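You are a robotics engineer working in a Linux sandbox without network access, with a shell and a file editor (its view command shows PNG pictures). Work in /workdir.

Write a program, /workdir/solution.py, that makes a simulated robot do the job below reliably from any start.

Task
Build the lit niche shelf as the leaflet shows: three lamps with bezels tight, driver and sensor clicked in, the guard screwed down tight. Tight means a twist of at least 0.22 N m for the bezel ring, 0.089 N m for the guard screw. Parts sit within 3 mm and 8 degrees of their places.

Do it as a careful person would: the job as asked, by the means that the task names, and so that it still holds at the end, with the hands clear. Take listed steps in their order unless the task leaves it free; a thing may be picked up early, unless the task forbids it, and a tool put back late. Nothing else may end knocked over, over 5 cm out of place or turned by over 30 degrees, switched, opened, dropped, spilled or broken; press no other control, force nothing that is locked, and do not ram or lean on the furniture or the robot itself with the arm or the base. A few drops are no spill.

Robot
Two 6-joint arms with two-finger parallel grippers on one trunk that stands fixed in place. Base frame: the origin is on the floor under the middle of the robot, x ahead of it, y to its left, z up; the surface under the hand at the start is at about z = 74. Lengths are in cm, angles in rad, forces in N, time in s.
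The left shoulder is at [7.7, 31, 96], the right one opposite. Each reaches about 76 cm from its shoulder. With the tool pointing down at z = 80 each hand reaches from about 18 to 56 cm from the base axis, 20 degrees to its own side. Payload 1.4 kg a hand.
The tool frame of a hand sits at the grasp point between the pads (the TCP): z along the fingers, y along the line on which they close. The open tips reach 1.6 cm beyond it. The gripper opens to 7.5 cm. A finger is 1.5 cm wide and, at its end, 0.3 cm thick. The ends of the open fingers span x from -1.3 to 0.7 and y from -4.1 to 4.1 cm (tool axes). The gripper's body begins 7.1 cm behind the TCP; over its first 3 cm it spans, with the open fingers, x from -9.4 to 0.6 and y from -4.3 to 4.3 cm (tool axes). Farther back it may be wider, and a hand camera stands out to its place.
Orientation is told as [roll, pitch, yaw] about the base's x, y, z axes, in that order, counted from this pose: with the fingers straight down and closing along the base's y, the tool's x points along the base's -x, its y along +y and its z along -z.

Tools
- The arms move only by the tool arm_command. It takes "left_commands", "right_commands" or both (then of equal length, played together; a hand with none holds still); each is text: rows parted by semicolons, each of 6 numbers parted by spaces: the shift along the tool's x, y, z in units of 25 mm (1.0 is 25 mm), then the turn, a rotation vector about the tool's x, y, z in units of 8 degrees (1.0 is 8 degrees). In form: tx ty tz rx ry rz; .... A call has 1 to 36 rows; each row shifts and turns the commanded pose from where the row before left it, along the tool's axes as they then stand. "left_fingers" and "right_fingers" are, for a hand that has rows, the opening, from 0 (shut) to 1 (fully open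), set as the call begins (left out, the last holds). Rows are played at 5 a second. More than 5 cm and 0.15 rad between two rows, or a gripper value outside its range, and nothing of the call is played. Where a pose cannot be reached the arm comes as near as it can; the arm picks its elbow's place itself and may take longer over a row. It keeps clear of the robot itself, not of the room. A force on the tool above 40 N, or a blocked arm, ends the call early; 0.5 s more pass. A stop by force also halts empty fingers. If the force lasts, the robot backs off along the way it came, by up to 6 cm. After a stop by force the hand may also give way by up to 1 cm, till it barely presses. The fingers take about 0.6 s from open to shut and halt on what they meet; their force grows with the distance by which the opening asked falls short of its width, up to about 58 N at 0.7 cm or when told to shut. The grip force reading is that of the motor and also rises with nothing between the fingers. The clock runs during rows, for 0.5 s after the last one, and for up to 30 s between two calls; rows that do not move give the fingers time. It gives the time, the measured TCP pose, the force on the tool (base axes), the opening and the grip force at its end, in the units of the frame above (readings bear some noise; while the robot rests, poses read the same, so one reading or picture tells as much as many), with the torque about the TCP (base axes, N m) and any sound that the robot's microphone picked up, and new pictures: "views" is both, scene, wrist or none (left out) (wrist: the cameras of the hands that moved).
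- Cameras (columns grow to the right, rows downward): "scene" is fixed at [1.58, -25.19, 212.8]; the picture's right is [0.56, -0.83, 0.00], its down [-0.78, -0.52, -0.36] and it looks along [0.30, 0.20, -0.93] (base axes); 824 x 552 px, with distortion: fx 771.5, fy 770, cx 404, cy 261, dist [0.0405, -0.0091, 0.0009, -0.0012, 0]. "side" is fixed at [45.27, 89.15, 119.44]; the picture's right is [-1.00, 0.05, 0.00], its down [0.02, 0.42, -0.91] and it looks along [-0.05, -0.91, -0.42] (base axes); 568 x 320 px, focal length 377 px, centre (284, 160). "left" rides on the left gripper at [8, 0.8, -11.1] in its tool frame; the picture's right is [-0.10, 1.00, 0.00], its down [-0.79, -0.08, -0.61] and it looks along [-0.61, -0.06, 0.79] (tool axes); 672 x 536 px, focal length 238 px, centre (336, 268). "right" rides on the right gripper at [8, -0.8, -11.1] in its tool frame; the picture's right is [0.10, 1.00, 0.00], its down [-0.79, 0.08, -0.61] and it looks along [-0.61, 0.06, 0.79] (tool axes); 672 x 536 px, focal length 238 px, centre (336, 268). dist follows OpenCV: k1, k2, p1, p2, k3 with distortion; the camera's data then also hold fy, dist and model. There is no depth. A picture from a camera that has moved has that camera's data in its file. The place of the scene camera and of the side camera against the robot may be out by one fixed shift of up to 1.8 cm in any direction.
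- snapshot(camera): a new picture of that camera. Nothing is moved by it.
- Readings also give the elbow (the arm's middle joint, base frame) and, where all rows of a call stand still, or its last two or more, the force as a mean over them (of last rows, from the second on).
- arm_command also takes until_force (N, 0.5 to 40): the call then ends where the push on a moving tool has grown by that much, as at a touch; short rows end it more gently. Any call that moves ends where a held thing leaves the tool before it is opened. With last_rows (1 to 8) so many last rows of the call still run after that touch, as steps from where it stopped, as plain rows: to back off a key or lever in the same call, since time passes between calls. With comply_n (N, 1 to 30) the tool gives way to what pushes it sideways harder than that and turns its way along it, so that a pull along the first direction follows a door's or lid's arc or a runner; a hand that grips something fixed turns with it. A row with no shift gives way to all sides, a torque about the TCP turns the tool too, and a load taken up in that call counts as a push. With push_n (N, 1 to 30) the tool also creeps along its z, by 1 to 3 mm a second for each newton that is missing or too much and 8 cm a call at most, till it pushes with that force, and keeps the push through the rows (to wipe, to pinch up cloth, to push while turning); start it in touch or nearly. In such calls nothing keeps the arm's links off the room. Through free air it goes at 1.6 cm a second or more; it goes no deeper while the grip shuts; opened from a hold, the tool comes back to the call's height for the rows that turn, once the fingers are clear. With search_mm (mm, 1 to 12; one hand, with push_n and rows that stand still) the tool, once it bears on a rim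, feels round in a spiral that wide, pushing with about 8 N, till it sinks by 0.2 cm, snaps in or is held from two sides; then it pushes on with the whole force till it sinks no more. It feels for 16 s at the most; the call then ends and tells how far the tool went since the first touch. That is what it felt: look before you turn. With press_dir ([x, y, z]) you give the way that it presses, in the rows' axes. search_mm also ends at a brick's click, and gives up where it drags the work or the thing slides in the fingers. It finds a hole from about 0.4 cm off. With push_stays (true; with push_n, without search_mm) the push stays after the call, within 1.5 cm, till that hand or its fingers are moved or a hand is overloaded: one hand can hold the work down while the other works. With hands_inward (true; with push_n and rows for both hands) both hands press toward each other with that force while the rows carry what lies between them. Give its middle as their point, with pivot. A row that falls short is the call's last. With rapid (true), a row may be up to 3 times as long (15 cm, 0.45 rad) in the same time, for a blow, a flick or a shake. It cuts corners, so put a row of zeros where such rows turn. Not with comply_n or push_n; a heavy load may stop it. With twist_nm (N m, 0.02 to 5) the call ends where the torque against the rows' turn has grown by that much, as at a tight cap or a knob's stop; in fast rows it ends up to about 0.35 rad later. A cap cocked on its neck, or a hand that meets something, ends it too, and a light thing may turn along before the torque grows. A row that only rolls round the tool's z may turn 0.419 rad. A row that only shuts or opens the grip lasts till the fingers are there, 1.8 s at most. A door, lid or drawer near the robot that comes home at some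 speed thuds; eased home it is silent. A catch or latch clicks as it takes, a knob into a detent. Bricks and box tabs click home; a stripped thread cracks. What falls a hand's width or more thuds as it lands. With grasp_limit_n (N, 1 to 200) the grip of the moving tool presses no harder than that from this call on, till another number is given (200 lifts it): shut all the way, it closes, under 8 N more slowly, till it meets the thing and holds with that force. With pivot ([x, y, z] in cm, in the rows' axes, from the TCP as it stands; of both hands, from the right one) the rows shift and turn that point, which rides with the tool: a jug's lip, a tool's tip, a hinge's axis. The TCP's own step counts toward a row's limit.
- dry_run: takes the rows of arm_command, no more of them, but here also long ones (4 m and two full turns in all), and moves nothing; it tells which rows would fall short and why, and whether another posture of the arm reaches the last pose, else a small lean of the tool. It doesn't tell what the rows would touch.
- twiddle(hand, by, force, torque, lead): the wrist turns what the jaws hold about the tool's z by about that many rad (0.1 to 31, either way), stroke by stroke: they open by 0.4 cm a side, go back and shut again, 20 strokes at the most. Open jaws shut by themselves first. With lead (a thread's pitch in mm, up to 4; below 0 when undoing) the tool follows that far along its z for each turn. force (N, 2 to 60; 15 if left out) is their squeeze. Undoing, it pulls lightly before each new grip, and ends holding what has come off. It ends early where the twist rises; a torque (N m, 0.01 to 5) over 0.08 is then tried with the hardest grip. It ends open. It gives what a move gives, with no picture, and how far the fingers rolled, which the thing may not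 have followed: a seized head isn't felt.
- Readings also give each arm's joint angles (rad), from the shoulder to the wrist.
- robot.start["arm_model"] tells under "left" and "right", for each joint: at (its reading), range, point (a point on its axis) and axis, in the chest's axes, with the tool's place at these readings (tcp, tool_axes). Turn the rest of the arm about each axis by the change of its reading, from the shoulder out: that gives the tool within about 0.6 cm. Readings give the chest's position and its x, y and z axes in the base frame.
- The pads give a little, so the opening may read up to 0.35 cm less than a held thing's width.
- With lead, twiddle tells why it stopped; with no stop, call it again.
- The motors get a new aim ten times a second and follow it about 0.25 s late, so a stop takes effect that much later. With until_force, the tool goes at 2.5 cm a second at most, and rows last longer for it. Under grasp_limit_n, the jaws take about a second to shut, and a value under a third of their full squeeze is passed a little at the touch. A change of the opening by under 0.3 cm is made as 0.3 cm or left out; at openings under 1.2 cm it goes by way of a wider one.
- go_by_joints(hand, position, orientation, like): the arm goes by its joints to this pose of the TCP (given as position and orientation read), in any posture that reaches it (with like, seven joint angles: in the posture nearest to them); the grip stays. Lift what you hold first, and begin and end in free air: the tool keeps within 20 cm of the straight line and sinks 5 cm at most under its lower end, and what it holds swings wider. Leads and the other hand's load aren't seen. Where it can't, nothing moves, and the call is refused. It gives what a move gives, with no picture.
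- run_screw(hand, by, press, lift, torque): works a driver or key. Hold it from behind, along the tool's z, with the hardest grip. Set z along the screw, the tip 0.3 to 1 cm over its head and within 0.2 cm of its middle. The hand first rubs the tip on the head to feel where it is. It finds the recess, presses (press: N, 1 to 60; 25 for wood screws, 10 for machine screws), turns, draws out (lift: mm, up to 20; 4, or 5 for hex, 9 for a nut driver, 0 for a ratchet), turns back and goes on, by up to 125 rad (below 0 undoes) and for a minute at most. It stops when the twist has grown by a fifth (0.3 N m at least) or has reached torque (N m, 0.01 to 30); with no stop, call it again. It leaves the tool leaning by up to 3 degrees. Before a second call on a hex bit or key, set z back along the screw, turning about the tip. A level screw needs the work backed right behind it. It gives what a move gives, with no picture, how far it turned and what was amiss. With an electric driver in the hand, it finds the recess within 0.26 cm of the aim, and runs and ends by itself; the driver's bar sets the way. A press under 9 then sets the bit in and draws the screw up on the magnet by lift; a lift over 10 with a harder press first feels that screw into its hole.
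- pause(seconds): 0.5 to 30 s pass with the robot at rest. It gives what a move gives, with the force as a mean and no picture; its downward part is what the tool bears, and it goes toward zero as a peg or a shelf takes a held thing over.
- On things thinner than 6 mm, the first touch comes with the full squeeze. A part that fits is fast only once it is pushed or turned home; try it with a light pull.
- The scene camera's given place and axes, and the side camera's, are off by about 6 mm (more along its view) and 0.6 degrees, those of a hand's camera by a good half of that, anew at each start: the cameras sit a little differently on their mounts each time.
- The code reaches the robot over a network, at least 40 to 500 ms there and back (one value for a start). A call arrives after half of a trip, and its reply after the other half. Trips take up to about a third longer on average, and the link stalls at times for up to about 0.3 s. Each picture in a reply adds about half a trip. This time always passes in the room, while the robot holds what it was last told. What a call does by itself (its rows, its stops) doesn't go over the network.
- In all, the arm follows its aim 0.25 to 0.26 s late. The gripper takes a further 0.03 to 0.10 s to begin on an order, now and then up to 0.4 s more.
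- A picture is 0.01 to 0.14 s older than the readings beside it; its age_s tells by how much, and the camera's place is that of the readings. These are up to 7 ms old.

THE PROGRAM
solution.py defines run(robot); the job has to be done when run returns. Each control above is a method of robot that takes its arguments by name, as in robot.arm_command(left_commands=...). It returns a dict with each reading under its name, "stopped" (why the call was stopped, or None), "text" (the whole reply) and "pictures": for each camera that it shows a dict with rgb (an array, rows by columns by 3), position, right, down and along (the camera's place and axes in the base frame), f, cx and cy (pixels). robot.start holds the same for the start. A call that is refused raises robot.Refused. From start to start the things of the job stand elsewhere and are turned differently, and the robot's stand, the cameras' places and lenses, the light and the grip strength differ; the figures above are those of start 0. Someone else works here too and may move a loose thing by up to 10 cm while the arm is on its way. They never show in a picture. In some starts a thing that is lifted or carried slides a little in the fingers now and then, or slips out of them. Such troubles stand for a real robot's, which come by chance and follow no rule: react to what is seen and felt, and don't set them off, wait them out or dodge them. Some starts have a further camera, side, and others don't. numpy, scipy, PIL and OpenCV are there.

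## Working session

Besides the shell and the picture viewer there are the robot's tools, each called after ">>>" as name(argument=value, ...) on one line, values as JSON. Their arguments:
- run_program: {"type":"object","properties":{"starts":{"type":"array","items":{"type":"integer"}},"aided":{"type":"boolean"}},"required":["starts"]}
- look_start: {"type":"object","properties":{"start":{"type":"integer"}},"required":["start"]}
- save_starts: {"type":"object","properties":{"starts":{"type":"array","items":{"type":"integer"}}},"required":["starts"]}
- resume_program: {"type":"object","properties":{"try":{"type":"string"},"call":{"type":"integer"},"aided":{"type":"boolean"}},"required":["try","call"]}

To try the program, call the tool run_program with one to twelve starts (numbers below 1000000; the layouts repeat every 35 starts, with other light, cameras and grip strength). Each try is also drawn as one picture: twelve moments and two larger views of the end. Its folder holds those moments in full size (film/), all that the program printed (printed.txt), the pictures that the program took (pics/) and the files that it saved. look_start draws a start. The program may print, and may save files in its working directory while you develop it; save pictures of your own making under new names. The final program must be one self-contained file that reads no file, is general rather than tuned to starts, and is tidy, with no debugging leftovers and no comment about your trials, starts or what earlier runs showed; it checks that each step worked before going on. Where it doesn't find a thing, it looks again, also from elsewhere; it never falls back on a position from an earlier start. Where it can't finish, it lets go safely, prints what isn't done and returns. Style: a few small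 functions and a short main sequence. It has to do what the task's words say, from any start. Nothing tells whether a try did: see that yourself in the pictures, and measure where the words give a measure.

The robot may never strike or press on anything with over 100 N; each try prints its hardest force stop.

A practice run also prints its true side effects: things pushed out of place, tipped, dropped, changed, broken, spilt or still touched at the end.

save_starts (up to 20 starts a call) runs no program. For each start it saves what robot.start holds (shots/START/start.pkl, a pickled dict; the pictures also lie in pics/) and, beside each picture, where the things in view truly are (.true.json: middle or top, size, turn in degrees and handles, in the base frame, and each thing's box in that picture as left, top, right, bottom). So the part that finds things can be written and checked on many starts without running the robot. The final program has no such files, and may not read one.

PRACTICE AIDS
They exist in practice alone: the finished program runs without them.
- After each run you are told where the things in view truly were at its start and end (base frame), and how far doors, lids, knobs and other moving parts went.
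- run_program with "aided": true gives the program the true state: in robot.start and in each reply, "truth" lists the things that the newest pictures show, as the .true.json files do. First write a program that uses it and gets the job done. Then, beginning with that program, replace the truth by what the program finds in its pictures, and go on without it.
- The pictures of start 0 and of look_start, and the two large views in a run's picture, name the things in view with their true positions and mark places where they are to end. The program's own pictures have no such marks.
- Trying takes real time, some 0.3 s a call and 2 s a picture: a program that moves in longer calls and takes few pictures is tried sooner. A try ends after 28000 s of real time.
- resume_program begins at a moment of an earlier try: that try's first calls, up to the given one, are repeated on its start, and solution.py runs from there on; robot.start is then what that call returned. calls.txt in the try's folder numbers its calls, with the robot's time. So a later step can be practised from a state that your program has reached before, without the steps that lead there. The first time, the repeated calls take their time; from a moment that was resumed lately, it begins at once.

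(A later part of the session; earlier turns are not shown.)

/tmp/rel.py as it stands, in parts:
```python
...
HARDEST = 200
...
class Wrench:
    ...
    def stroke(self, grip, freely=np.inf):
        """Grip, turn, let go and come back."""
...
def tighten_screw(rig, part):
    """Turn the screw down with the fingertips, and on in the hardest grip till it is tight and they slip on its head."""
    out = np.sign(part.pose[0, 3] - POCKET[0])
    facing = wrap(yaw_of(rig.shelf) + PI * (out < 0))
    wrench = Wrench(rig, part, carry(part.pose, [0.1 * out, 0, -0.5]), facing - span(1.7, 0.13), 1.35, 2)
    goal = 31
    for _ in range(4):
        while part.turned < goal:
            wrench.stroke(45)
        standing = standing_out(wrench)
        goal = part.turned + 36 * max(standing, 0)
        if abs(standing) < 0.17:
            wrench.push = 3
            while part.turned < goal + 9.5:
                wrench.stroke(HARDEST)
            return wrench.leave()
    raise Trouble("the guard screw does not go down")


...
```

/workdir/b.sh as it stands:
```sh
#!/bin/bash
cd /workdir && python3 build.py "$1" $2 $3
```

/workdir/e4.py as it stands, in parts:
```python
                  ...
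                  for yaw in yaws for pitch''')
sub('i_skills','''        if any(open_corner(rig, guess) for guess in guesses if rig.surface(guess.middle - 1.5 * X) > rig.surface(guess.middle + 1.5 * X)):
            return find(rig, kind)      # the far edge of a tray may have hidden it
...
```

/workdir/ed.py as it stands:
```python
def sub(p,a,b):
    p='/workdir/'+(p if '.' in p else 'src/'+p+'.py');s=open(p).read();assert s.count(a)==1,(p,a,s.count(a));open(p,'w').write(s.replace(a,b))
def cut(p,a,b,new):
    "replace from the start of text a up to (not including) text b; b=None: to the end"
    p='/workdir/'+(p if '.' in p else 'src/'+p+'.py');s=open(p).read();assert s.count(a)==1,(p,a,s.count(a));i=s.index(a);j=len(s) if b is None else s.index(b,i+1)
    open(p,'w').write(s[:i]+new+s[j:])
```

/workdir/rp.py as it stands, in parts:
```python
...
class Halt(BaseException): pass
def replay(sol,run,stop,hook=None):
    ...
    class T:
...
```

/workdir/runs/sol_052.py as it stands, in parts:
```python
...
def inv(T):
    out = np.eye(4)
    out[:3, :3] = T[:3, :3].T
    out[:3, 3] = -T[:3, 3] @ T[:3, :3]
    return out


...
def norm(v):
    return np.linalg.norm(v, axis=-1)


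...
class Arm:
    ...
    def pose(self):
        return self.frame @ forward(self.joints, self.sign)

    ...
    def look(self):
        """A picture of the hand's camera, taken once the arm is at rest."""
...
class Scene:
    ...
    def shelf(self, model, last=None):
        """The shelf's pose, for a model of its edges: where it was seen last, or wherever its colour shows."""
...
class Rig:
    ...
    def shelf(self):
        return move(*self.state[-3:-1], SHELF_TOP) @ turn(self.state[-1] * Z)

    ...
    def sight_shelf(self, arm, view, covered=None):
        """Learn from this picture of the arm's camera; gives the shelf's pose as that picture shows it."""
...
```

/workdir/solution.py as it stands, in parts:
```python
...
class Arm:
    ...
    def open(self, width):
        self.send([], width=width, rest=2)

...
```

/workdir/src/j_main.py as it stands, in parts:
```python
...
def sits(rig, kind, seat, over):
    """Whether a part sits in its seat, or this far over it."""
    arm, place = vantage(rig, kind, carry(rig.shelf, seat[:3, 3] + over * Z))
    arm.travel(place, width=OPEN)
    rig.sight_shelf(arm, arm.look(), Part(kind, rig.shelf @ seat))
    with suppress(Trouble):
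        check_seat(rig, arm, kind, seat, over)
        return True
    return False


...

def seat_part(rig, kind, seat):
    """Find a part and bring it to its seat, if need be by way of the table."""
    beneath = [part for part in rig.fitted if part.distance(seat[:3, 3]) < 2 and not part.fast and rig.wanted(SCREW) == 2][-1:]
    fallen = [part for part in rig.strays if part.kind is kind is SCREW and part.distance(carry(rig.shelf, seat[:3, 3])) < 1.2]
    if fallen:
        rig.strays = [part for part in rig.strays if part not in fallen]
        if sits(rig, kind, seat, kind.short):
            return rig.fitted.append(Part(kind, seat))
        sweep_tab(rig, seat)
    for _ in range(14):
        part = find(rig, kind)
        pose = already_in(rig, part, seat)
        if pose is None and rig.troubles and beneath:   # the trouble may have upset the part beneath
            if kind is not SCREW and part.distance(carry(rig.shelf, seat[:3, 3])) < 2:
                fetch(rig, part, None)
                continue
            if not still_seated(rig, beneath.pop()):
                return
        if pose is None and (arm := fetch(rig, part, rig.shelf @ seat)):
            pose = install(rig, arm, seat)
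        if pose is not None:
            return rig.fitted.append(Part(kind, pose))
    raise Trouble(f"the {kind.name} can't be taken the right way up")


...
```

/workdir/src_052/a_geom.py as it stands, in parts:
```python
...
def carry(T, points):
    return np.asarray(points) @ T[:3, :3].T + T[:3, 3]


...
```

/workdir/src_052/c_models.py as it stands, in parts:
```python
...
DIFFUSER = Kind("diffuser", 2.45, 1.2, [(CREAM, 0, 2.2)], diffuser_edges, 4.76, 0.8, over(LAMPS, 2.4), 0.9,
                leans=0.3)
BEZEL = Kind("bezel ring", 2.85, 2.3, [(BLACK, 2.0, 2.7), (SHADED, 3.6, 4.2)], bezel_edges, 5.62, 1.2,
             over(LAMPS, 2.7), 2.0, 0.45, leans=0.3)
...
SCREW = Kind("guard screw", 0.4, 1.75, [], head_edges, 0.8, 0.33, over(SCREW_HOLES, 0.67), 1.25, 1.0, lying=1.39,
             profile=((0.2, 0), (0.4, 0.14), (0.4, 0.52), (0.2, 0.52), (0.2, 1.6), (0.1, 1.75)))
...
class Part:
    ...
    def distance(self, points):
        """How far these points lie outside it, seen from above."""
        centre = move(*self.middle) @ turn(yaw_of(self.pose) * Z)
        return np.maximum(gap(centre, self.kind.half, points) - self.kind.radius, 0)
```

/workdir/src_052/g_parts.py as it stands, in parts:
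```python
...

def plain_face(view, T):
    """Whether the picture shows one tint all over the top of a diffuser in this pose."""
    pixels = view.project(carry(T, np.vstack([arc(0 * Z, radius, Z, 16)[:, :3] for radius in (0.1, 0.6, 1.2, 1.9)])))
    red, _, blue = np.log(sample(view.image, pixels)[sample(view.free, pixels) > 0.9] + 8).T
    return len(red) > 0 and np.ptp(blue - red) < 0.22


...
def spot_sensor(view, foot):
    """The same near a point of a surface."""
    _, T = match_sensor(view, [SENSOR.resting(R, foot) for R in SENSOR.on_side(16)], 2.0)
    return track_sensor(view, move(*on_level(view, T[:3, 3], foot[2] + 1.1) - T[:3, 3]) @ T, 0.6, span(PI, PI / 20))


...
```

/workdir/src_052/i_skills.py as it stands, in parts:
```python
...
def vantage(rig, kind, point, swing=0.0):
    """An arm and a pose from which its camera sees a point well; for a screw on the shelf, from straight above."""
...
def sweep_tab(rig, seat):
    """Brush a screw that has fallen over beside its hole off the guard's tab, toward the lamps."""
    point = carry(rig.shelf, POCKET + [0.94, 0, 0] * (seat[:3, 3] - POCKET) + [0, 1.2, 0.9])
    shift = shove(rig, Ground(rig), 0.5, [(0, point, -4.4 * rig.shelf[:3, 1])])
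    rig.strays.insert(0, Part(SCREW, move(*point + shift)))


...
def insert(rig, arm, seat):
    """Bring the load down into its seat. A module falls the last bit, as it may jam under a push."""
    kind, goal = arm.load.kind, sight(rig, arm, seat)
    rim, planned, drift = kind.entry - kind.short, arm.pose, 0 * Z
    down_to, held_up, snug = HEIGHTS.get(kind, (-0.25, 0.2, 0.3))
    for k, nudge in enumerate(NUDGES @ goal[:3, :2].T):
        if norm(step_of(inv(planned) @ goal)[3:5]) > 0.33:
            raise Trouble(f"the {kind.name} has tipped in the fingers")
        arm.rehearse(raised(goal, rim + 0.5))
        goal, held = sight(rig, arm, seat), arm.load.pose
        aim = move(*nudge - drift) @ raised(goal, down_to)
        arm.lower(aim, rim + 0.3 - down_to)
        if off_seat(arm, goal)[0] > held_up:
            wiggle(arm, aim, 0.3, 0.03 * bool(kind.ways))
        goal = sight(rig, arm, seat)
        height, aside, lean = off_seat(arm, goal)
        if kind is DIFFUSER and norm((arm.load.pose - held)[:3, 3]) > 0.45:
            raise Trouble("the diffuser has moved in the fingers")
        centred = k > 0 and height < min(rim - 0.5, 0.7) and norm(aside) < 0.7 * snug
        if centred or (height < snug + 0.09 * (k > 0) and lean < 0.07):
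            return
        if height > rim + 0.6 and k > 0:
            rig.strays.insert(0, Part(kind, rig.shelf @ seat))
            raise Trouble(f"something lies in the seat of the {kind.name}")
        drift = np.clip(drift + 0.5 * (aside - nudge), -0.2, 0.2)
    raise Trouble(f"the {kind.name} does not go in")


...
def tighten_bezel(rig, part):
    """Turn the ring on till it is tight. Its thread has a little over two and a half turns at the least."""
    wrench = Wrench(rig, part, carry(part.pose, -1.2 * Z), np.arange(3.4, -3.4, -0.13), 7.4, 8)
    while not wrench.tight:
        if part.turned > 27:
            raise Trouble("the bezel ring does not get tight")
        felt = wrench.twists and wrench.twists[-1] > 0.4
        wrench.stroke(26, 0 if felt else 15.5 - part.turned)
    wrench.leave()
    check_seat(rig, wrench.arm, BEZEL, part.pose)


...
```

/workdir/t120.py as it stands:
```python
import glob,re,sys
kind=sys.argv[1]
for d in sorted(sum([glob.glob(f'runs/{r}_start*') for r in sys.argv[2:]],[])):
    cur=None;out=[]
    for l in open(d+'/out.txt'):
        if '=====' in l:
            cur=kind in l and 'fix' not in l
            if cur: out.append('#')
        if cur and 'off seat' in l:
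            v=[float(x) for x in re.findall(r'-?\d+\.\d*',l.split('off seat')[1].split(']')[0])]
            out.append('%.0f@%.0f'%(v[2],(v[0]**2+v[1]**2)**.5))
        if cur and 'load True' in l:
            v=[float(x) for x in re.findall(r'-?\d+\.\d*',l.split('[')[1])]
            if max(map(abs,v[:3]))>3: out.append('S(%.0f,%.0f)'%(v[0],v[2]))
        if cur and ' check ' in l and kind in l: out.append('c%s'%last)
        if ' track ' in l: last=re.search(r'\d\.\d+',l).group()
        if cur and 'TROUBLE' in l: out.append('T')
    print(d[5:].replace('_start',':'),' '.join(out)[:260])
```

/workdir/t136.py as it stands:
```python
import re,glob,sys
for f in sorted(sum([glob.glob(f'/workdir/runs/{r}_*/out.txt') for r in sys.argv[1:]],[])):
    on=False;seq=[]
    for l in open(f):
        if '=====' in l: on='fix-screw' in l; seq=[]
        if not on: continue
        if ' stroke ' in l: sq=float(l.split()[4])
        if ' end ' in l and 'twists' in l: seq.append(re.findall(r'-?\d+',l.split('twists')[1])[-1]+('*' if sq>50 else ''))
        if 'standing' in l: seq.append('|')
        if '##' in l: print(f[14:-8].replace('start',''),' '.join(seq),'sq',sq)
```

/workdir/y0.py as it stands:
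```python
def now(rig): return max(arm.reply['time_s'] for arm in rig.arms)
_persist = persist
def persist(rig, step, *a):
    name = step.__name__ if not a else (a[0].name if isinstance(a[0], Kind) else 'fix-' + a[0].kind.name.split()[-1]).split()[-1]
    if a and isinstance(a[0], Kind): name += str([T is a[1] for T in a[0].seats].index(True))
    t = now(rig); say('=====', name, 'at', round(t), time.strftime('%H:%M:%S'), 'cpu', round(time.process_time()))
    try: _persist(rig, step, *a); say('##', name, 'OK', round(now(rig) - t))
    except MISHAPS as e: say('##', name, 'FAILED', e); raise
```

View /workdir/v/a.png

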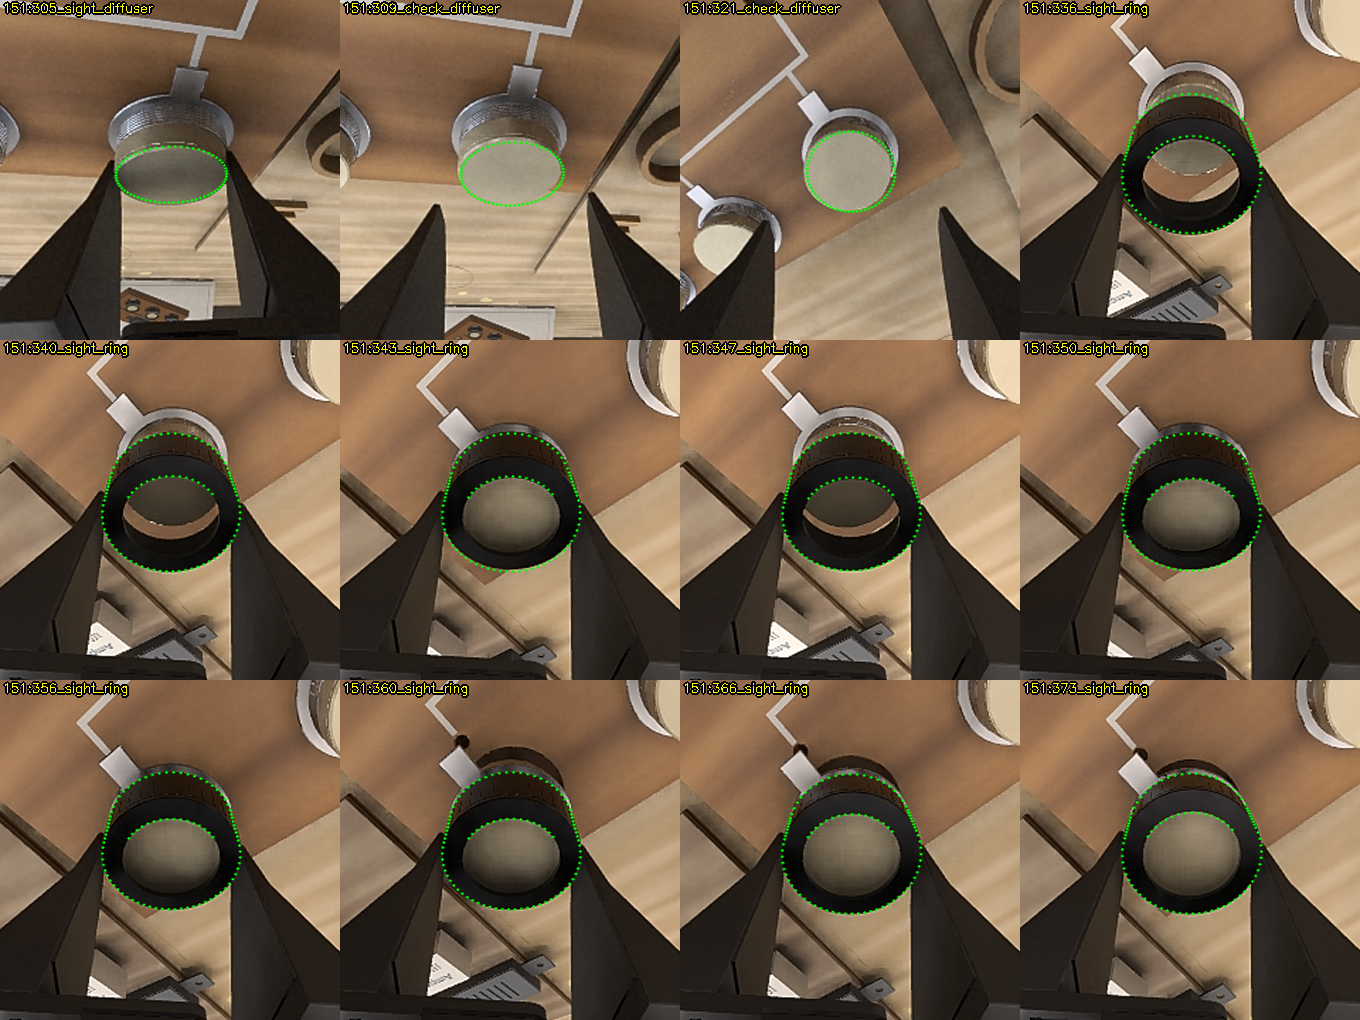

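```bash
cd /workdir; sed -n 276,300p src/g_parts.py; python3 t120.py ring 052 | tail -42 | cut -c1-200; python3 t120.py diffuser 052 | tail -42 | cut -c1-200
```

```text
    axes, twist, scale = move(), 0.1 if kind.ways and not any(kind.half) else 0.02, 0.05 if kind.lying else 0.006
    axes[:3, :3] = np.c_[np.cross(hand[:3, 1], before[:3, 2]), hand[:3, 1], before[:3, 2]]
    tips = kind is not DIFFUSER     # its plain rim doesn't tell its tilt
    moved = best_of(view, kind, [hand @ move(x, 0, z) @ pads @ turn(a * Y) @ inv(pads) @ load.pose
                                 for x in span(0.9, 0.15) for z in span(0.6, 0.2) for a in span(0.36 * tips, 0.09)])
    cases = (before, 0.06, 0.012, 0.04 if any(kind.half) else 0.008), (moved, 0.15, 0.05, 0.02 + 0.08 * tips)
    still, slid = (Fit(view, kind.edges, T, [0.3, 0.06, deep, roll, tip, twist], (3, 2, 2), axes=axes, scale=scale)
                   for T, deep, roll, tip in cases)
    sight = (view.eye - before[:3, 3]) / norm(view.eye - before[:3, 3])
    mirrored = not any(kind.half) and slid.pose[:3, 2] @ before[:3, 2] < (slid.pose[:3, 2] @ sight) * (before[:3, 2] @ sight)
    fit = slid if slid.score > 1.1 * still.score + 3 and slid.share > 0.55 and not mirrored else still
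    trace("load", fit is slid, round(fit.share, 2), fit.count, step_of(inv(pads) @ inv(hand) @ fit.pose @ inv(load.pose) @ pads) * [10, 10, 10, 57, 57, 57])
    if fit.share < 0.45 and tips:
        raise Trouble(f"the {kind.name} has moved in the fingers")
    return inv(hand) @ fit.pose if fit.share > 0.45 else load.pose
052:140 # 0@1 0@1 c0.99 # -0@1 0@1 c0.96 # 4@1 4@1 0@1 0@1 c0.89
052:141 
052:142 # 0@1 1@1 c0.97 # 1@2 1@1 c0.96 # 1@0 0@1 c0.96
052:143 # 0@2 0@1 c1.0 # 2@0 0@1 c0.97 # T -0@0 0@1 c0.91
052:144 # 0@1 1@1 c1.0 # 3@2 2@3 -0@2 0@1 c0.95 # T T T -1@1 -2@1 c0.83
052:145 # -0@0 0@1 c0.99 # T -0@1 1@1 c0.93 # 0@2 0@1 c0.88
052:146 # 3@1 3@1 0@0 0@0 c0.91 # 0@2 0@1 c0.9 # -1@1 -0@1 c0.98
052:147 # 0@1 1@0 c0.97 # -0@1 -0@1 c0.97 # 3@1 0@1 c0.86
052:148 # 0@1 0@0 c0.92 # -0@1 0@1 c0.99 # -1@1 -1@1 c0.93
052:149 # -0@1 -0@0 c0.97 # 2@1 -0@1 c0.96 # 0@1 0@1 c0.89
052:150 # -1@1 -0@1 c0.98 # -1@0 -0@0 c0.99 # -0@1 -0@0 c0.89
052:151 # 3@1 4@2 3@1 4@2 2@1 3@1 15@1 16@3 15@2 5@3 17@2 19@2 T
052:140 # S(-6,2) 6@4 2@3 c0.95 # S(0,-5) 2@1 3@2 c0.86 # 4@1 -2@1 c0.8
052:141 # S(5,8) 4@3 2@6 c0.64 T T T T
052:142 # S(-5,4) 6@3 -0@3 c1.0 # -1@1 -0@1 c0.86 # -2@0 -2@0 c0.91
052:143 # 0@1 1@2 c0.83 # -0@0 -0@1 c0.89 # -1@1 -1@1 c0.91
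052:144 # S(-4,-1) -1@1 -1@1 c1.0 # -2@1 -1@0 c0.86 # -1@1 -1@1 c0.86
052:145 # S(-6,3) -1@2 -1@2 c1.0 # S(-3,-2) 0@0 1@0 c0.88 # -1@0 -0@0 c0.89
052:146 # S(-6,1) -1@2 -1@2 c0.98 # -1@0 -1@2 c0.97 # 5@0 -1@0 c0.95
052:147 # S(-3,2) -0@2 -1@2 c0.81 # -2@1 -1@1 c0.86 # 6@1 7@1 5@1 5@1 -1@1 -1@1 c0.97
052:148 # 9@2 10@2 1@2 1@0 c1.0 # S(-3,-1) -1@1 -1@1 c0.89 # -1@1 -1@0 c0.91
052:149 # 1@2 2@1 c0.8 # S(-5,1) 4@0 4@1 -1@1 -1@0 c0.84 # S(1,-6) 1@1 2@2 c0.98
052:150 # 3@1 -1@1 c0.86 # S(-2,6) 0@1 1@1 c0.89 # -1@0 -0@1 c0.94
052:151 # S(-7,3) 2@2 2@2 c0.94 # S(-1,-5) 2@1 2@0 c0.83 # S(-5,2) 5@1 -2@1 c0.89 T c0.86 # T T
```

```bash
cd /workdir; cat pv.py | head -30; grep -n "def sight_shelf" -A24 src/f_rig.py; grep -n "def rehearse" -A22 src/d_arm.py; grep -n "def lower" -A22 src/d_arm.py; grep -n "^BEZEL\|^DIFFUSER\|^HOUSING\|^MODULE" -A2 src/c_models.py; cat rp.py | head -60
```

```text
# pv.py runprefix pattern[,pattern] cols size [half-window px] : crops round the part of the kept pictures
from data import *
import os
KINDS['shelf']=SHELF
def load(f):
    d=pickle.load(open(f,'rb'));v=dict(d['view']);v['rgb']=cv2.imdecode(v['rgb'],1);v['free']=cv2.imdecode(v['free'],0).astype(np.float32)
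    d['view']=unview(v);d['kind']=KINDS[d['kind']];d['name']=f.split('/')[1].split('start')[1]+':'+os.path.basename(f)[1:-4].lstrip('0');return d
def files(run,pats): return sorted(f for p in pats.split(',') for f in glob.glob(f'runs/{run}/p*{p}*.pkl'))
def crop(d,size,half,T=None,dots=True):
    v=d['view'];T=d['pose'] if T is None else T;u=v.project(carry(T,-d['kind'].height/3*Z)).astype(int);u=np.clip(u,0,[671,535])
    c=np.pad(v.rgb,((half,half),(half,half),(0,0)))[u[1]:u[1]+2*half,u[0]:u[0]+2*half,::-1];k=size/2/half
    im=cv2.resize(c,None,fx=k,fy=k,interpolation=cv2.INTER_CUBIC);px=lambda P:((v.project(carry(T,P))-u+half+.5)*k*16-8).astype(np.int32)
    if dots and d['kind'] is SCREW:
        for pts in np.split(SCREW.outline(),2): cv2.polylines(im,[cv2.convexHull(px(pts))],True,(0,255,0),1,cv2.LINE_AA,4)
    elif dots:
        for p in px(d['kind'].edges(carry(inv(T),v.eye))[:,:3]): cv2.circle(im,tuple(map(int,p)),12,(0,255,0),-1,cv2.LINE_AA,4)
    return label(im,d['name'])
def true_of(d,kind=None,near=None):
    kind=kind or d['kind'];near=d['pose'][:3,3] if near is None else near
    ts=[t for t in d['truth'] or [] if t['name'].endswith(kind.name)]
    return min(ts,key=lambda t:norm(np.array(t['centre'])-near)) if ts else None
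if __name__=='__main__':
    a=sys.argv;mont([crop(load(f),int(a[4]),int(a[5]) if len(a)>5 else 70,dots=len(a)<7) for f in files(a[1],a[2])],int(a[3]),'v/a.png')
99:    def sight_shelf(self, arm, view, covered=None):
100-        """Learn from this picture of the arm's camera; gives the shelf's pose as that picture shows it."""
101-        view, covered = copy(view), Part(arm.load.kind, arm.pose @ arm.load.pose) if arm.load else covered
102-        if covered:
103-            view.free = view.free.copy()
104-            view.hide(carry(covered.pose, covered.kind.outline()), 4)
105-        for fit, share, count in self.shelf_fits(view):
106-            trace("shelf", {35: 1.2, 60: 3}.get(count, 9), fit.count, round(fit.share, 2))
107-            if fit.share > share and fit.count > count:
108-                relative = inv(arm.pose) @ fit.pose
109-                if norm((fit.pose - self.shelf)[:2, 3]) > 0.7 and self.trays:
110-                    self.put_shelf(fit.pose, 0.5, 0.03)
111-                self.learn(arm, fit.pose, max(1, 140 / fit.count))
112-                return arm.pose @ relative
113-        raise Trouble("the shelf is not where it was")
114-
115-    def nearest(self, point):
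116-        return min(self.arms, key=lambda arm: norm(point[:2] - arm.shoulder))
117-
118-    def use(self, arm):
119-        """Have the other arm stand aside."""
120-        for other in self.arms:
121-            if other is not arm:
122-                other.park()
123-        return arm
178:    def rehearse(self, goal, within=0.07, tries=3):
179-        """Come down in free air, to learn by how much the tool misses."""
180-        for k in range(tries):
181-            miss = self.lower(goal)
182-            trace("rehearse", miss * [10, 10, 10, 57, 57, 57])
183-            good = norm(miss[:3] * [1, 1, 0.4]) < within
184-            self.bias = np.clip(self.bias - miss * np.repeat([0.85, 0.6], 3) / (1 + 0.7 * k + good), -MOST_BIAS, MOST_BIAS)
185-            if good:
186-                break
187-
188-    def feel(self, T, over):
189-        """By how much the hand is held up when it comes down on a pose."""
190-        self.travel(raised(T, over + 1))
191-        self.rehearse(raised(T, over + 0.4), within=0.12, tries=2)
192-        return self.lower(raised(T, -0.5), over + 0.9)[2] - 0.5
193-
194-    def press(self, force, at=None, rest=1, **options):
195-        self.send([self.aim_at(self.pose if at is None else at, force)], rest=rest, **options)
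196-
197-    def open(self, width):
198-        self.send([], width=width, rest=2)
199-
200-    def shut(self, force):
165:    def lower(self, goal, last=0.0):
166-        """Come down on a pose, the last cm in a straight line; gives the tool's miss.
167-
168-        All joints run in the same way each time, so that their friction always holds them back alike.
169-        """
170-        top, here = raised(goal, last), self.pose
171-        path = [self.aim_at(raised(here, top[2, 3] + 1 - here[2, 3]))] * int(here[2, 3] < top[2, 3] - 0.3)
172-        path += list(np.clip(self.aim_at(top) + RUN_IN, LOW + 0.005, HIGH - 0.005))
173-        path += [self.aim_at(raised(goal, z)) for z in np.linspace(last, 0, int(np.ceil(last / 0.3)) + 1)[1:]]
174-        self.send(path, rest=1)
175-        pose = self.pose
176-        return np.r_[(pose - goal)[:3, 3], goal[:3, :3] @ step_of(inv(goal) @ pose)[3:]]
177-
178-    def rehearse(self, goal, within=0.07, tries=3):
179-        """Come down in free air, to learn by how much the tool misses."""
180-        for k in range(tries):
181-            miss = self.lower(goal)
182-            trace("rehearse", miss * [10, 10, 10, 57, 57, 57])
183-            good = norm(miss[:3] * [1, 1, 0.4]) < within
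184-            self.bias = np.clip(self.bias - miss * np.repeat([0.85, 0.6], 3) / (1 + 0.7 * k + good), -MOST_BIAS, MOST_BIAS)
185-            if good:
186-                break
187-
183:HOUSING = Kind("lamp housing", 2.9, 2.6, [(BLACK, 0, 1.4), (METAL, 2.2, 2.6)], housing_edges, 4.86, 0.5,
184-               over(LAMPS, 1.2), 1.4, ways=1, leans=0.35)
185:MODULE = Kind("light module", 2.1, 2.4, [(YELLOW, 0, 0.6), (WHITE, 1.2, 1.8)], module_edges, 4.1, 0.75,
186-              over(LAMPS, 2.1), 1.5, ways=2, leans=0.8)
187:DIFFUSER = Kind("diffuser", 2.45, 1.2, [(CREAM, 0, 2.2)], diffuser_edges, 4.76, 0.8, over(LAMPS, 2.4), 0.9,
188-                leans=0.3)
189:BEZEL = Kind("bezel ring", 2.85, 2.3, [(BLACK, 2.0, 2.7), (SHADED, 3.6, 4.2)], bezel_edges, 5.62, 1.2,
190-             over(LAMPS, 2.7), 2.0, 0.45, leans=0.3)
191-SENSOR = Kind("touch sensor", 1.1, 2.2, [(SENSOR_TOP, 0, 0.9), (SHADED, 1.6, 2.1), (SHADED, 1.6, 2.1)], sensor_edges,
# offline replay of a taped run with the solution that ran; stops at a call and gives the live frames
import sys,os,pickle,glob,cv2,numpy as np
class Halt(BaseException): pass
def replay(sol,run,stop,hook=None):
    os.makedirs('/tmp/rp',exist_ok=True); os.chdir('/tmp/rp')
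    G={'__name__':'sol'}; exec(compile(open('/workdir/runs/'+sol).read(),sol,'exec'),G)
    f=open(f'/workdir/runs/{run}/tape.pkl','rb')
    class P:
        Refused=KeyError; n=0
        def __init__(s): s.start=s.serve('start')
        def serve(s,name):
            if s.n>stop: raise Halt()
            was,a,r=pickle.load(f); assert was==name,(was,name,s.n); s.n+=1
            return dict(r,pictures={c:dict(p,rgb=cv2.imdecode(p['rgb'],1)) for c,p in r.get('pictures',{}).items()})
        def __getattr__(s,name): return lambda **a:s.serve(name)
    class T:
        def __init__(s,robot): s.robot=robot; s.start=robot.start; s.Refused=KeyError
        def __getattr__(s,name):
            def call(**a):
                r=getattr(s.robot,name)(**a); G['_calls'][0]+=1; return r
            return call
    G['Tape']=T; tr=G['trace']; G['trace']=lambda w,*a: None if w=='picture' else tr(w,*a)
    if hook: hook(G)
    try: G['run'](P())
    except Halt: pass
    os.chdir('/workdir'); return G,G['RIG'][0]
```

```bash
cd /workdir; for r in 045 046 047 048 049 050 051; do python3 t120.py ring $r 2>/dev/null; done | tr '#' '\n' | awk '{n=0; for(i=1;i<=NF;i++) if ($i ~ /@/) n++; if (n>2) print}' | cut -c1-150; cat t120.py
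```

```text
 3@2 3@3 4@2 3@3 -0@2 0@0 c0.95 
 4@1 4@1 -0@1 -1@0 c0.95 
 1@1 2@1 c0.61 T 12@2 S(-1,-4) 12@8 8@3 8@4 15@8 14@10 12@3 13@4 12@5 12@5 11@4 10@8 T 
 1@1 1@1 c0.72 T 1@1 2@1 T 12@4 12@8 15@8 14@12 4@5 2@9 c0.98 T c0.68 S(-5,1) 7@0 4@4 5@1 4@3 5@1 3@4 5@1 6@3 5@3 6@5 T
 3@2 4@2 0@0 1@0 c0.97 
 16@3 16@7 15@3 15@5 16@1 17@1 18@3 19@2 18@1 19@0 20@3 22@4 T
 3@2 3@2 -0@1 -0@1 c0.99 
 2@1 3@3 0@2 0@1 c1.0 
 T T T T 4@8 2@3 8@20 14@7 14@5 15@6 T
 2@1 3@2 -0@2 0@1 c0.98 
 3@2 4@2 -1@1 -0@0 c0.88
 4@2 5@2 1@1 1@1 c0.96 
 1@1 1@0 1@1 2@0 c0.97 
 -1@1 1@1 15@3 16@2 2@1 4@3 -0@3 0@0 c0.93 
 17@3 15@6 4@1 4@3 1@1 1@2 1@1 1@0 c0.96 
 1@0 1@1 2@0 1@1 c1.0 
 1@1 1@1 1@0 1@0 c0.97 
 4@1 2@1 1@1 1@0 c0.87 
 3@2 2@1 -1@1 -0@1 c0.97 
 2@0 2@1 2@1 2@1 c0.91 
 6@1 5@1 1@0 1@1 c0.96 
 12@3 3@4 1@2 0@0 c0.83
 2@1 2@1 3@1 2@1 c1.0 
 5@2 5@1 5@0 5@2 1@2 1@1 14@3 14@5 2@2 2@1 1@3 1@1 T
 14@5 S(0,4) 8@11 3@1 0@0 c0.85
 4@2 4@2 4@0 4@2 4@2 1@1 c0.9
 2@0 2@1 2@1 2@1 c0.96 
 2@0 2@1 1@1 1@1 c0.99 
 1@1 2@1 -1@1 -1@0 c0.95 
 1@0 2@2 -1@1 -1@1 c0.96
 4@2 4@2 0@0 1@0 c0.99 
 0@0 1@1 -2@2 -1@1 c0.91
 3@2 2@2 1@0 1@1 c0.96 
import glob,re,sys
kind=sys.argv[1]
for d in sorted(sum([glob.glob(f'runs/{r}_start*') for r in sys.argv[2:]],[])):
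    cur=None;out=[]
    for l in open(d+'/out.txt'):
        if '=====' in l:
            cur=kind in l and 'fix' not in l
            if cur: out.append('#')
        if cur and 'off seat' in l:
            v=[float(x) for x in re.findall(r'-?\d+\.\d*',l.split('off seat')[1].split(']')[0])]
            out.append('%.0f@%.0f'%(v[2],(v[0]**2+v[1]**2)**.5))
        if cur and 'load True' in l:
            v=[float(x) for x in re.findall(r'-?\d+\.\d*',l.split('[')[1])]
            if max(map(abs,v[:3]))>3: out.append('S(%.0f,%.0f)'%(v[0],v[2]))
        if cur and ' check ' in l and kind in l: out.append('c%s'%last)
        if ' track ' in l: last=re.search(r'\d\.\d+',l).group()
        if cur and 'TROUBLE' in l: out.append('T')
    print(d[5:].replace('_start',':'),' '.join(out)[:260])
```

```bash
cd /workdir; cat > t140.py <<'E'
from rp import *
import sys,io,contextlib
res=[]
def hook(G):
    Arm=G['Arm']; look=Arm.look; busy=[0]
    def new(arm,*a,**k):
        v=look(arm,*a,**k); n=G['_calls'][0]
        if n in CALLS and not busy[0]:
            busy[0]=1; rig=G['RIG'][0]; import copy
            kind=G['DIFFUSER']
            seats=sorted(kind.seats,key=lambda s:np.linalg.norm((rig.shelf@s)[:2,3]-NEAR))
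            seat=seats[0]; Part=G['Part']
            try:
                want=rig.sight_shelf(arm,v,Part(kind,rig.shelf@seat))@seat
                w=copy.copy(v); w.pose=arm.pose@arm.mount
                fit=G['refit'](w,kind,G['best_of'](w,kind,G['across'](w,want,0.6,0.1)));T=fit.pose
                shift=G['on_level'](w,T[:3,3],want[2,3])-want[:3,3]
                res.append((n,round(fit.share,2),(shift*10).round(1),round((T-want)[2,3]*10,1),(G['step_of'](np.linalg.inv(want)@T)[3:]*57).round(1),G['plain_face'](w,T),G['plain_face'](w,want)))
            except Exception as e: res.append((n,repr(e)))
            busy[0]=0
        return v
    Arm.look=new
CALLS=[225,234,236,249,251,265,267,278,283];NEAR=np.array([27,14])
with contextlib.redirect_stdout(io.StringIO()):
    try: replay('sol_052.py','052_start141',284,hook)
    except AssertionError as e: res.append(repr(e))
for r in res: print(r)
E
time python3 t140.py; grep -n "def refit" -A14 src/g_parts.py; grep -n "def diffuser_edges" -A8 src/c_models.py;  grep -n "def best_of" -A8 src/g_parts.py
```

```text
(225, np.float64(0.66), array([-2.8, -3. ,  0. ]), np.float64(12.6), array([0.1, 0. , 0. ]), np.True_, np.True_)
(234, np.float64(0.66), array([0.6, 0. , 0. ]), np.float64(0.3), array([-0.1,  0.1, -0. ]), np.True_, np.True_)
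27:def refit(view, kind, T, shift=0.5):
28-    """The fit of a part that lies near this pose; level, unless the picture speaks against it."""
29-    lean, twist, scale = 0.02 + kind.leans / 3, 0.2 if kind.ways else 1e-4, 0.05 if kind.lying else 0.003
30-    fit = Fit(view, kind.edges, T, [shift] * 3 + [lean, lean, twist], (4, 3, 2, 2), scale=scale)
31-    if abs(fit.pose[2, 2]) < (0.996 if kind is MODULE else 0.975):
32-        return fit
33-    flat = Fit(view, kind.edges, levelled(fit.pose), [shift] * 3 + [0.006, 0.006, twist], (3, 2, 2), scale=scale)
34-    return flat if flat.score > 0.85 * fit.score else fit
35-
36-
37-def usual_turns(kind):
38-    if any(kind.half):
39-        return [turn((a + b) * Z) @ turn(c * Y) for a in (0, PI) for b in span(0.1, 0.1) for c in span(0.25, 0.25)]
40-    return leanings(kind.leans) + [kind.resting(turn(PI * Y), -kind.height * Z)] * (kind is SENSOR)
41-
90:def diffuser_edges(eye):
91-    return arc([0, 0, 0], 2.41, -PALER, 64)
92-
93-
94-def bezel_edges(eye):
95-    facing = np.arctan2(eye[1], eye[0])
96-    return np.vstack([drum(eye, 2.815, 0, -2.28, LIGHTER, 60), arc([0, 0, 0], 2.03, -LIGHTER, 16, facing - 1, facing + 1)])
97-
98-
21:def best_of(view, kind, poses, blur=1.5):
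22-    poses = np.array(poses)
23-    edges = kind.edges(carry(inv(poses[len(poses) // 2]), view.eye))
24-    return poses[np.argmax(edge_scores(view, edges, poses, blur))]
25-
26-
27-def refit(view, kind, T, shift=0.5):
28-    """The fit of a part that lies near this pose; level, unless the picture speaks against it."""
29-    lean, twist, scale = 0.02 + kind.leans / 3, 0.2 if kind.ways else 1e-4, 0.05 if kind.lying else 0.003
real	0m51.092s
user	0m50.732s
sys	0m0.760s
```

```bash
cd /workdir; cat > e53.py <<'E'
from ed import *
sub('j_main','''    arm, place = vantage(rig, kind, carry(rig.shelf, seat[:3, 3] + over * Z))
''','''    arm, place = vantage(rig, kind, carry(rig.shelf, seat[:3, 3] + over * Z), (0, 0, 0.5, -0.5)[rig.troubles % 4])
''')
sub('j_main','''    fallen = [part for part in rig.strays if part.kind is kind is SCREW and part.distance(carry(rig.shelf, seat[:3, 3])) < 1.2]
    if fallen:
        rig.strays = [part for part in rig.strays if part not in fallen]
        if sits(rig, kind, seat, kind.short):
            return rig.fitted.append(Part(kind, seat))
        sweep_tab(rig, seat)
''','''    if kind in (SCREW, DIFFUSER) and left_in_seat(rig, kind, seat):
        return rig.fitted.append(Part(kind, seat))
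''')
sub('j_main','''def seat_part(rig, kind, seat):
''','''def left_in_seat(rig, kind, seat):
    """Whether a round part that was let go of at its seat sits in it after all. A screw that doesn't is swept away."""
    left = [part for part in rig.strays if part.kind is kind and part.distance(carry(rig.shelf, seat[:3, 3])) < 1.2]
    seated = bool(left) and sits(rig, kind, seat, kind.short)
    if seated or kind is SCREW:
        rig.strays = [part for part in rig.strays if part not in left]
    if left and not seated and kind is SCREW:
        sweep_tab(rig, seat)
    return seated


def seat_part(rig, kind, seat):
''')
sub('i_skills','''        if centred or (height < snug + 0.09 * (k > 0) and lean < 0.07):
''','''        leeway = 0.1 * (k if kind is BEZEL else min(k, 1))     # a ring that has caught its thread would lift the lamp out
        if centred or (height < snug + leeway and lean < 0.07):
''')
sub('i_skills','''        if part.turned > 27:
''','''        if part.turned > 27 + 6 * rig.troubles:
''')
E
python3 e53.py; diff -r src src_052 | grep -c '^[<>]'; grep -n "troubles" src/*.py | cut -c1-150; grep -h standing runs/052_start*/out.txt | awk '{printf "%.1f ", $3-$4}'; echo; python3 t136.py 052 | cut -c1-170 | tail -26
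```

```text
26
src/f_rig.py:24:        self.troubles = 0       # how often the present step has gone wrong
src/i_skills.py:61:    arm, place = vantage(rig, kind, guess.middle, (0, 0.5, -0.5)[rig.troubles % 3])
src/i_skills.py:442:    room = 0.014 * push + 0.03 * min(rig.troubles, 3)   # to push, the arm is commanded nearer to the body
src/i_skills.py:571:        if part.turned > 27 + 6 * rig.troubles:
src/j_main.py:95:    arm, place = vantage(rig, kind, carry(rig.shelf, seat[:3, 3] + over * Z), (0, 0, 0.5, -0.5)[rig.troubles % 4])
src/j_main.py:169:        if pose is None and rig.troubles and beneath:   # the trouble may have upset the part beneath
src/j_main.py:184:    if rig.troubles and part.turned < 5 and not still_seated(rig, part):
src/j_main.py:205:    for rig.troubles in range(TRIES):
1.1 0.8 0.7 1.5 0.7 2.0 -0.3 0.6 1.7 1.9 -0.0 0.8 1.5 1.9 -0.3 0.8 1.6 1.6 1.1 1.4 0.4 1.0 0.7 1.2 
052_140 29 29 22 21 12 17 18 15 1 11 12 | 12* 20* 15* 16* 16* sq 58.3
052_140 25 22 18 19 12 12 12 11 8 14 11 | 14* 19* 24* 22* 20* sq 58.2
052_142 3 15 12 20 14 12 15 9 11 14 13 16 6 5 5 15 | 4* 10* 26* 21* 29* 24* 25* sq 54.1
052_142 14 15 22 17 17 12 8 12 15 11 8 15 14 7 9 | 7* 4* 14* 20* 21* 18* 19* 18* sq 53.8
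052_143 1 13 9 9 13 13 17 13 12 14 10 12 13 12 | 13* 13* 18* 20* 20* 21* sq 54.1
052_143 16* 24 26 33 32 17 28 16 14 13 13 8 | 12 10 20 | 20* 17* 20* 19* sq 53.7
052_144 8 12 17 13 23 23 19 17 16 13 8 | 20* 26* 21* 25* sq 53.1
052_144 24 26 22 17 25 18 21 28 26 25 29 12 24 24 26 13 15 15 14 13 10 13 | 13* 8* 11* 10* 17* 17* 21* 16* 18* 19* 16* sq 52.7
052_145 26 11 17 2 34 28 27 16 15 17 16 15 14 11 14 4 4 5 6 | 12 9 9 7 12 | 16* 19* 20* 21* 23* 19* 18* sq 50.9
052_145 15 17 19 28 10 10 12 8 6 11 4 | 12* 9* 9* 15* 13* sq 51.2
052_146 32 28 22 16 27 21 15 18 13 14 12 | 5* 15* 27* 20* 23* 22* sq 59.9
052_146 18 21 10 15 26 16 18 23 24 25 13 8 12 10 9 14 11 8 9 10 | 6 10 8 12 19 | 14* 20* 18* 15* 20* 17* 18* sq 60.3
052_147 4 36 25 8 34 26 13 12 11 13 13 | 13* 21* 15* 23* 20* sq 51.9
052_147 13 35 19 27 14 17 31 19 24 27 27 28 16 15 7 11 14 6 13 12 12 8 | 11* 9* 10* 6* 17* 19* 15* 20* 22* 21* 21* sq 51.7
052_148 21 9 31 20 31 27 9 14 35 20 22 14 11 13 12 10 8 13 13 14 | 8* 11* 12* 10* 17* 20* 19* 19* 18* 21* sq 53.4
052_148 17 2 -1 19 9 19 22 19 5 -1 0 6 | | 4* 17* 19* 18* 18* 15* sq 52.8
052_149 21 17 15 20* 22* 12 16 15* 15* 19 13 | 16* 28* 24* 21* sq 60.4
052_149 18 12 22 15 15 8 27 14 20 10 9 10 10 10 6 10 11 14 9 6 | 8* 11* 9* 21* 18* 21* 22* 18* 20* sq 60.0
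052_150 25 21 15 14 14 13 16 7 11 17 10 | 11 17 18* 17* sq 50.5
052_150 17 13 14 11 12 12 12 7 10 14 9 13 16 | 7* 10 19* 15 21 15 sq 50.0
```

```bash
cd /workdir; cat t129.py | head -40; cat t138.py; cat release.py; for s in 140 142 143 144 145 146 147 148 149 150; do echo "$s: $(cat runs/052_start$s/printed.txt | tr '\n' ';' | sed 's/Trouble: //g' | cut -c1-300)"; done
```

```text
from mock import *
import time
rig=mocked('049_start74')
if isinstance(rig,tuple): rig=rig[0]
rig.put_shelf(shelf_goal(rig),.1,.01); print(rig.shelf[:3,3],yaw_of(rig.shelf))
for kind in (HOUSING,DIFFUSER,BEZEL):
    for part,seat in zip([p for p in rig.likely() if p.kind is kind],kind.seats):
        LOG.clear();t=time.time();arm,g,st,r=plan(rig,part,rig.shelf@seat)
        seats=likes(kind,raised(seat,kind.short));P=rig.shelf@seats@g;c=fitting_costs(rig,arm,Ground(rig),P,kind)
        print(*LOG[-1][1:],'elbow',inverse(P[np.argmin(c)],arm.sign)[2].round(2),round(time.time()-t,1))
        arm.travel(raised(part.pose@g,4));arm.travel(raised(P[np.argmin(c)],3));arm.look();arm.park()
# replay a tape with a release build; compare the calls
import sys,pickle,cv2,builtins,symtable,time
src=open(sys.argv[1]).read();G={'__name__':'sol'};exec(compile(src,'sol','exec'),G)
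def walk(t):
    for s in t.get_symbols():
        if s.is_global() and s.is_referenced() and s.get_name() not in G and not hasattr(builtins,s.get_name()): print('undefined',s.get_name(),'in',t.get_name())
    for c in t.get_children(): walk(c)
walk(symtable.symtable(src,'sol','exec'))
f=open(f'runs/{sys.argv[2]}/tape.pkl','rb')
class Halt(BaseException): pass
class P:
    Refused=KeyError;n=0;diff=[]
    def __init__(s): s.start=s.serve('start',{})
    def serve(s,name,args):
        try: was,a,r=pickle.load(f)
        except EOFError: print('tape ended');raise Halt()
        if was!=name: print('diverged at',s.n,was,name);raise Halt()
        if a!=args: s.diff.append(s.n)
        s.n+=1;P.n=s.n;r.pop('truth',None)
        return dict(r,pictures={c:dict(p,rgb=cv2.imdecode(p['rgb'],1)) for c,p in r.get('pictures',{}).items()})
    def __getattr__(s,name): return lambda **a:s.serve(name,a)
try: G['run'](P());print('ran to its end')
except Halt: pass
print(P.n,'calls;',len(P.diff),'differ',P.diff[:8],round(time.process_time()),'s')
# release.py [out]: the sources without trace statements
import ast,glob,sys
src=''.join(open(f).read() for f in sorted(glob.glob('/workdir/src/[a-x]_*.py')))
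lines=src.split('\n'); drop=set()
for node in ast.walk(ast.parse(src)):
    if isinstance(node,ast.Expr) and isinstance(node.value,ast.Call) and getattr(node.value.func,'id','')=='trace':
        drop|=set(range(node.lineno-1,node.end_lineno))
out='\n'.join(l for i,l in enumerate(lines) if i not in drop)
assert 'trace' not in out
tree=ast.parse(out)
# names that are set but never read
for fn in [n for n in ast.walk(tree) if isinstance(n,ast.FunctionDef)]:
    names=[n for n in ast.walk(fn) if isinstance(n,ast.Name)]
    unused={n.id for n in names if isinstance(n.ctx,ast.Store)}-{n.id for n in names if isinstance(n.ctx,ast.Load)}-{'_'}
    unused|={a.arg for a in fn.args.args}-{n.id for n in names}-{'self','eye'}
    if unused: print('unused in',fn.name,unused)
import re
for name in set(re.findall(r'^ *(?:def|class) (\w+)|^([A-Z_]+) =',out,re.M)):
    name=name[0] or name[1]
    if len(re.findall(r'\b'+name+r'\b',out))<2 and name!='run' and name[:2]!='__': print('never used:',name)
open(sys.argv[1] if len(sys.argv)>1 else '/workdir/solution.py','w').write(out); print(len(out.split('\n')),'lines; longest',max(map(len,out.split('\n'))))
140: the touch sensor is not where it was;the right arm was stopped: stopped in row 11 (right hand): the held thing left the tool; the commanded pose is now the measured one;the touch sensor is not where it was;the right arm was stopped: stopped in row 1 (right hand): the held thing left the tool; the co
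142: the fingers did not get the guard screw;
143: the lamp housing is not where it was;the bezel ring is not where it was;
144: the fingers met something beside the shelf;the bezel ring is not where it was;the bezel ring is not where it was;no loose bezel ring is in sight;the fingers did not get the guard screw;
145: the left arm was stopped: stopped in row 6 (left hand): the held thing left the tool; the commanded pose is now the measured one;the right arm was stopped: stopped in row 4 (right hand): the held thing left the tool; the commanded pose is now the measured one;the left arm was stopped: stopped in row
146: the fingers did not get the guard screw;
147: the fingers did not get the touch sensor;the touch sensor is not where it was;the fingers did not get the guard screw;
148: the guard screw does not go in;the right arm was stopped: stopped in row 16 (right hand): the held thing left the tool; the commanded pose is now the measured one;the fingers do not come down round the guard screw;
149: the guard screw does not go in;
150: 
```

```bash
cd /workdir; cat > e54.py <<'E'
from ed import *
sub('i_skills','''            while part.turned < goal + 9.5:
                wrench.stroke(HARDEST)
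''','''            while part.turned < goal + (9.5 if min(wrench.twists[-2:], default=0) > 0.165 else 19):
                wrench.stroke(HARDEST)
''')
E
python3 e54.py; ./b.sh y0.py; cp solution.py runs/sol_053dev.py; rm -rf src_053; cp -r src src_053; python3 release.py; cp solution.py runs/sol_053.py; cp solution.py /tmp/rel.py
(timeout 400 python3 t138.py /tmp/rel.py 052_start149 > /tmp/a.txt 2>&1 &) ; timeout 400 python3 t138.py /tmp/rel.py 052_start141 2>&1 | tail -8; sleep 100; cat /tmp/a.txt
```

```text
unused in spots {'score'}
2491 lines; longest 132
undefined x in top
undefined s in top
undefined c in top
undefined y in top
Trouble: the diffuser does not sit right
diverged at 232 snapshot arm_command
232 calls; 0 differ [] 45 s
undefined x in top
undefined s in top
undefined c in top
undefined y in top
Trouble: the guard screw does not go in
ran to its end
1353 calls; 0 differ [] 128 s
```

```bash
cd /workdir; grep -n "def spots" -A22 src/*.py | cut -d: -f2- | cut -c1-170
```

```text
94:    def spots(self, kind, most, where=True, looks=None):
src/e_scene.py-95-        """Poses where the colours are those of this kind of thing, with their scores, best first."""

src/e_scene.py-97-            scores = 6 * self.specks() * where
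src/e_scene.py-98-            return [(scores[at], move(*GRID[at], self.LEVEL)) for at in peaks(scores, 1.0 / CELL, 0.2, most)]
src/e_scene.py-99-        size = max(kind.half) + kind.radius + 2
src/e_scene.py-100-        local = np.stack(np.meshgrid(span(size, CELL), span(size, CELL), indexing="ij"), -1)
src/e_scene.py-101-        yaws = np.arange(0, PI, 0.08) if any(kind.half) else [0.0]
src/e_scene.py-102-        maps = [(likeness(self.tones, colour) * self.free, inner, outer) for colour, inner, outer in looks or kind.looks]
src/e_scene.py-103-        scores = np.ones((len(yaws),) + self.free.shape, np.float32)

src/e_scene.py-105-            distance = gap(turn(yaw * Z), kind.half, local)

src/e_scene.py-107-                zone = ((distance >= inner) & (distance <= outer)).astype(np.float32)
src/e_scene.py-108-                seen = cv2.filter2D(self.free.astype(np.float32), -1, zone / zone.sum())
src/e_scene.py-109-                score *= np.maximum(cv2.filter2D(like, -1, zone / zone.sum()), 0) / np.maximum(seen, 0.7)
src/e_scene.py-110-        best = scores.max(0) ** (1 / len(maps)) * where
, at[0], at[1]])] * Z))
src/e_scene.py-112-                for at in peaks(best, (1.5 * kind.radius + 1.2 * max(kind.half)) / CELL, 0.15, most)]
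src/e_scene.py-113-

src/e_scene.py-115-        """The best fit of a flat model near the best of these poses."""
src/e_scene.py-116-        scores = np.concatenate([edge_scores(self.view, edges, some, blur) for some in np.array_split(poses, 20)])
```

```bash
cd /workdir; cmp solution.py runs/sol_053.py && grep -c "trace\|open(.*['\"]w\|pickle" solution.py
```

```text
0
```

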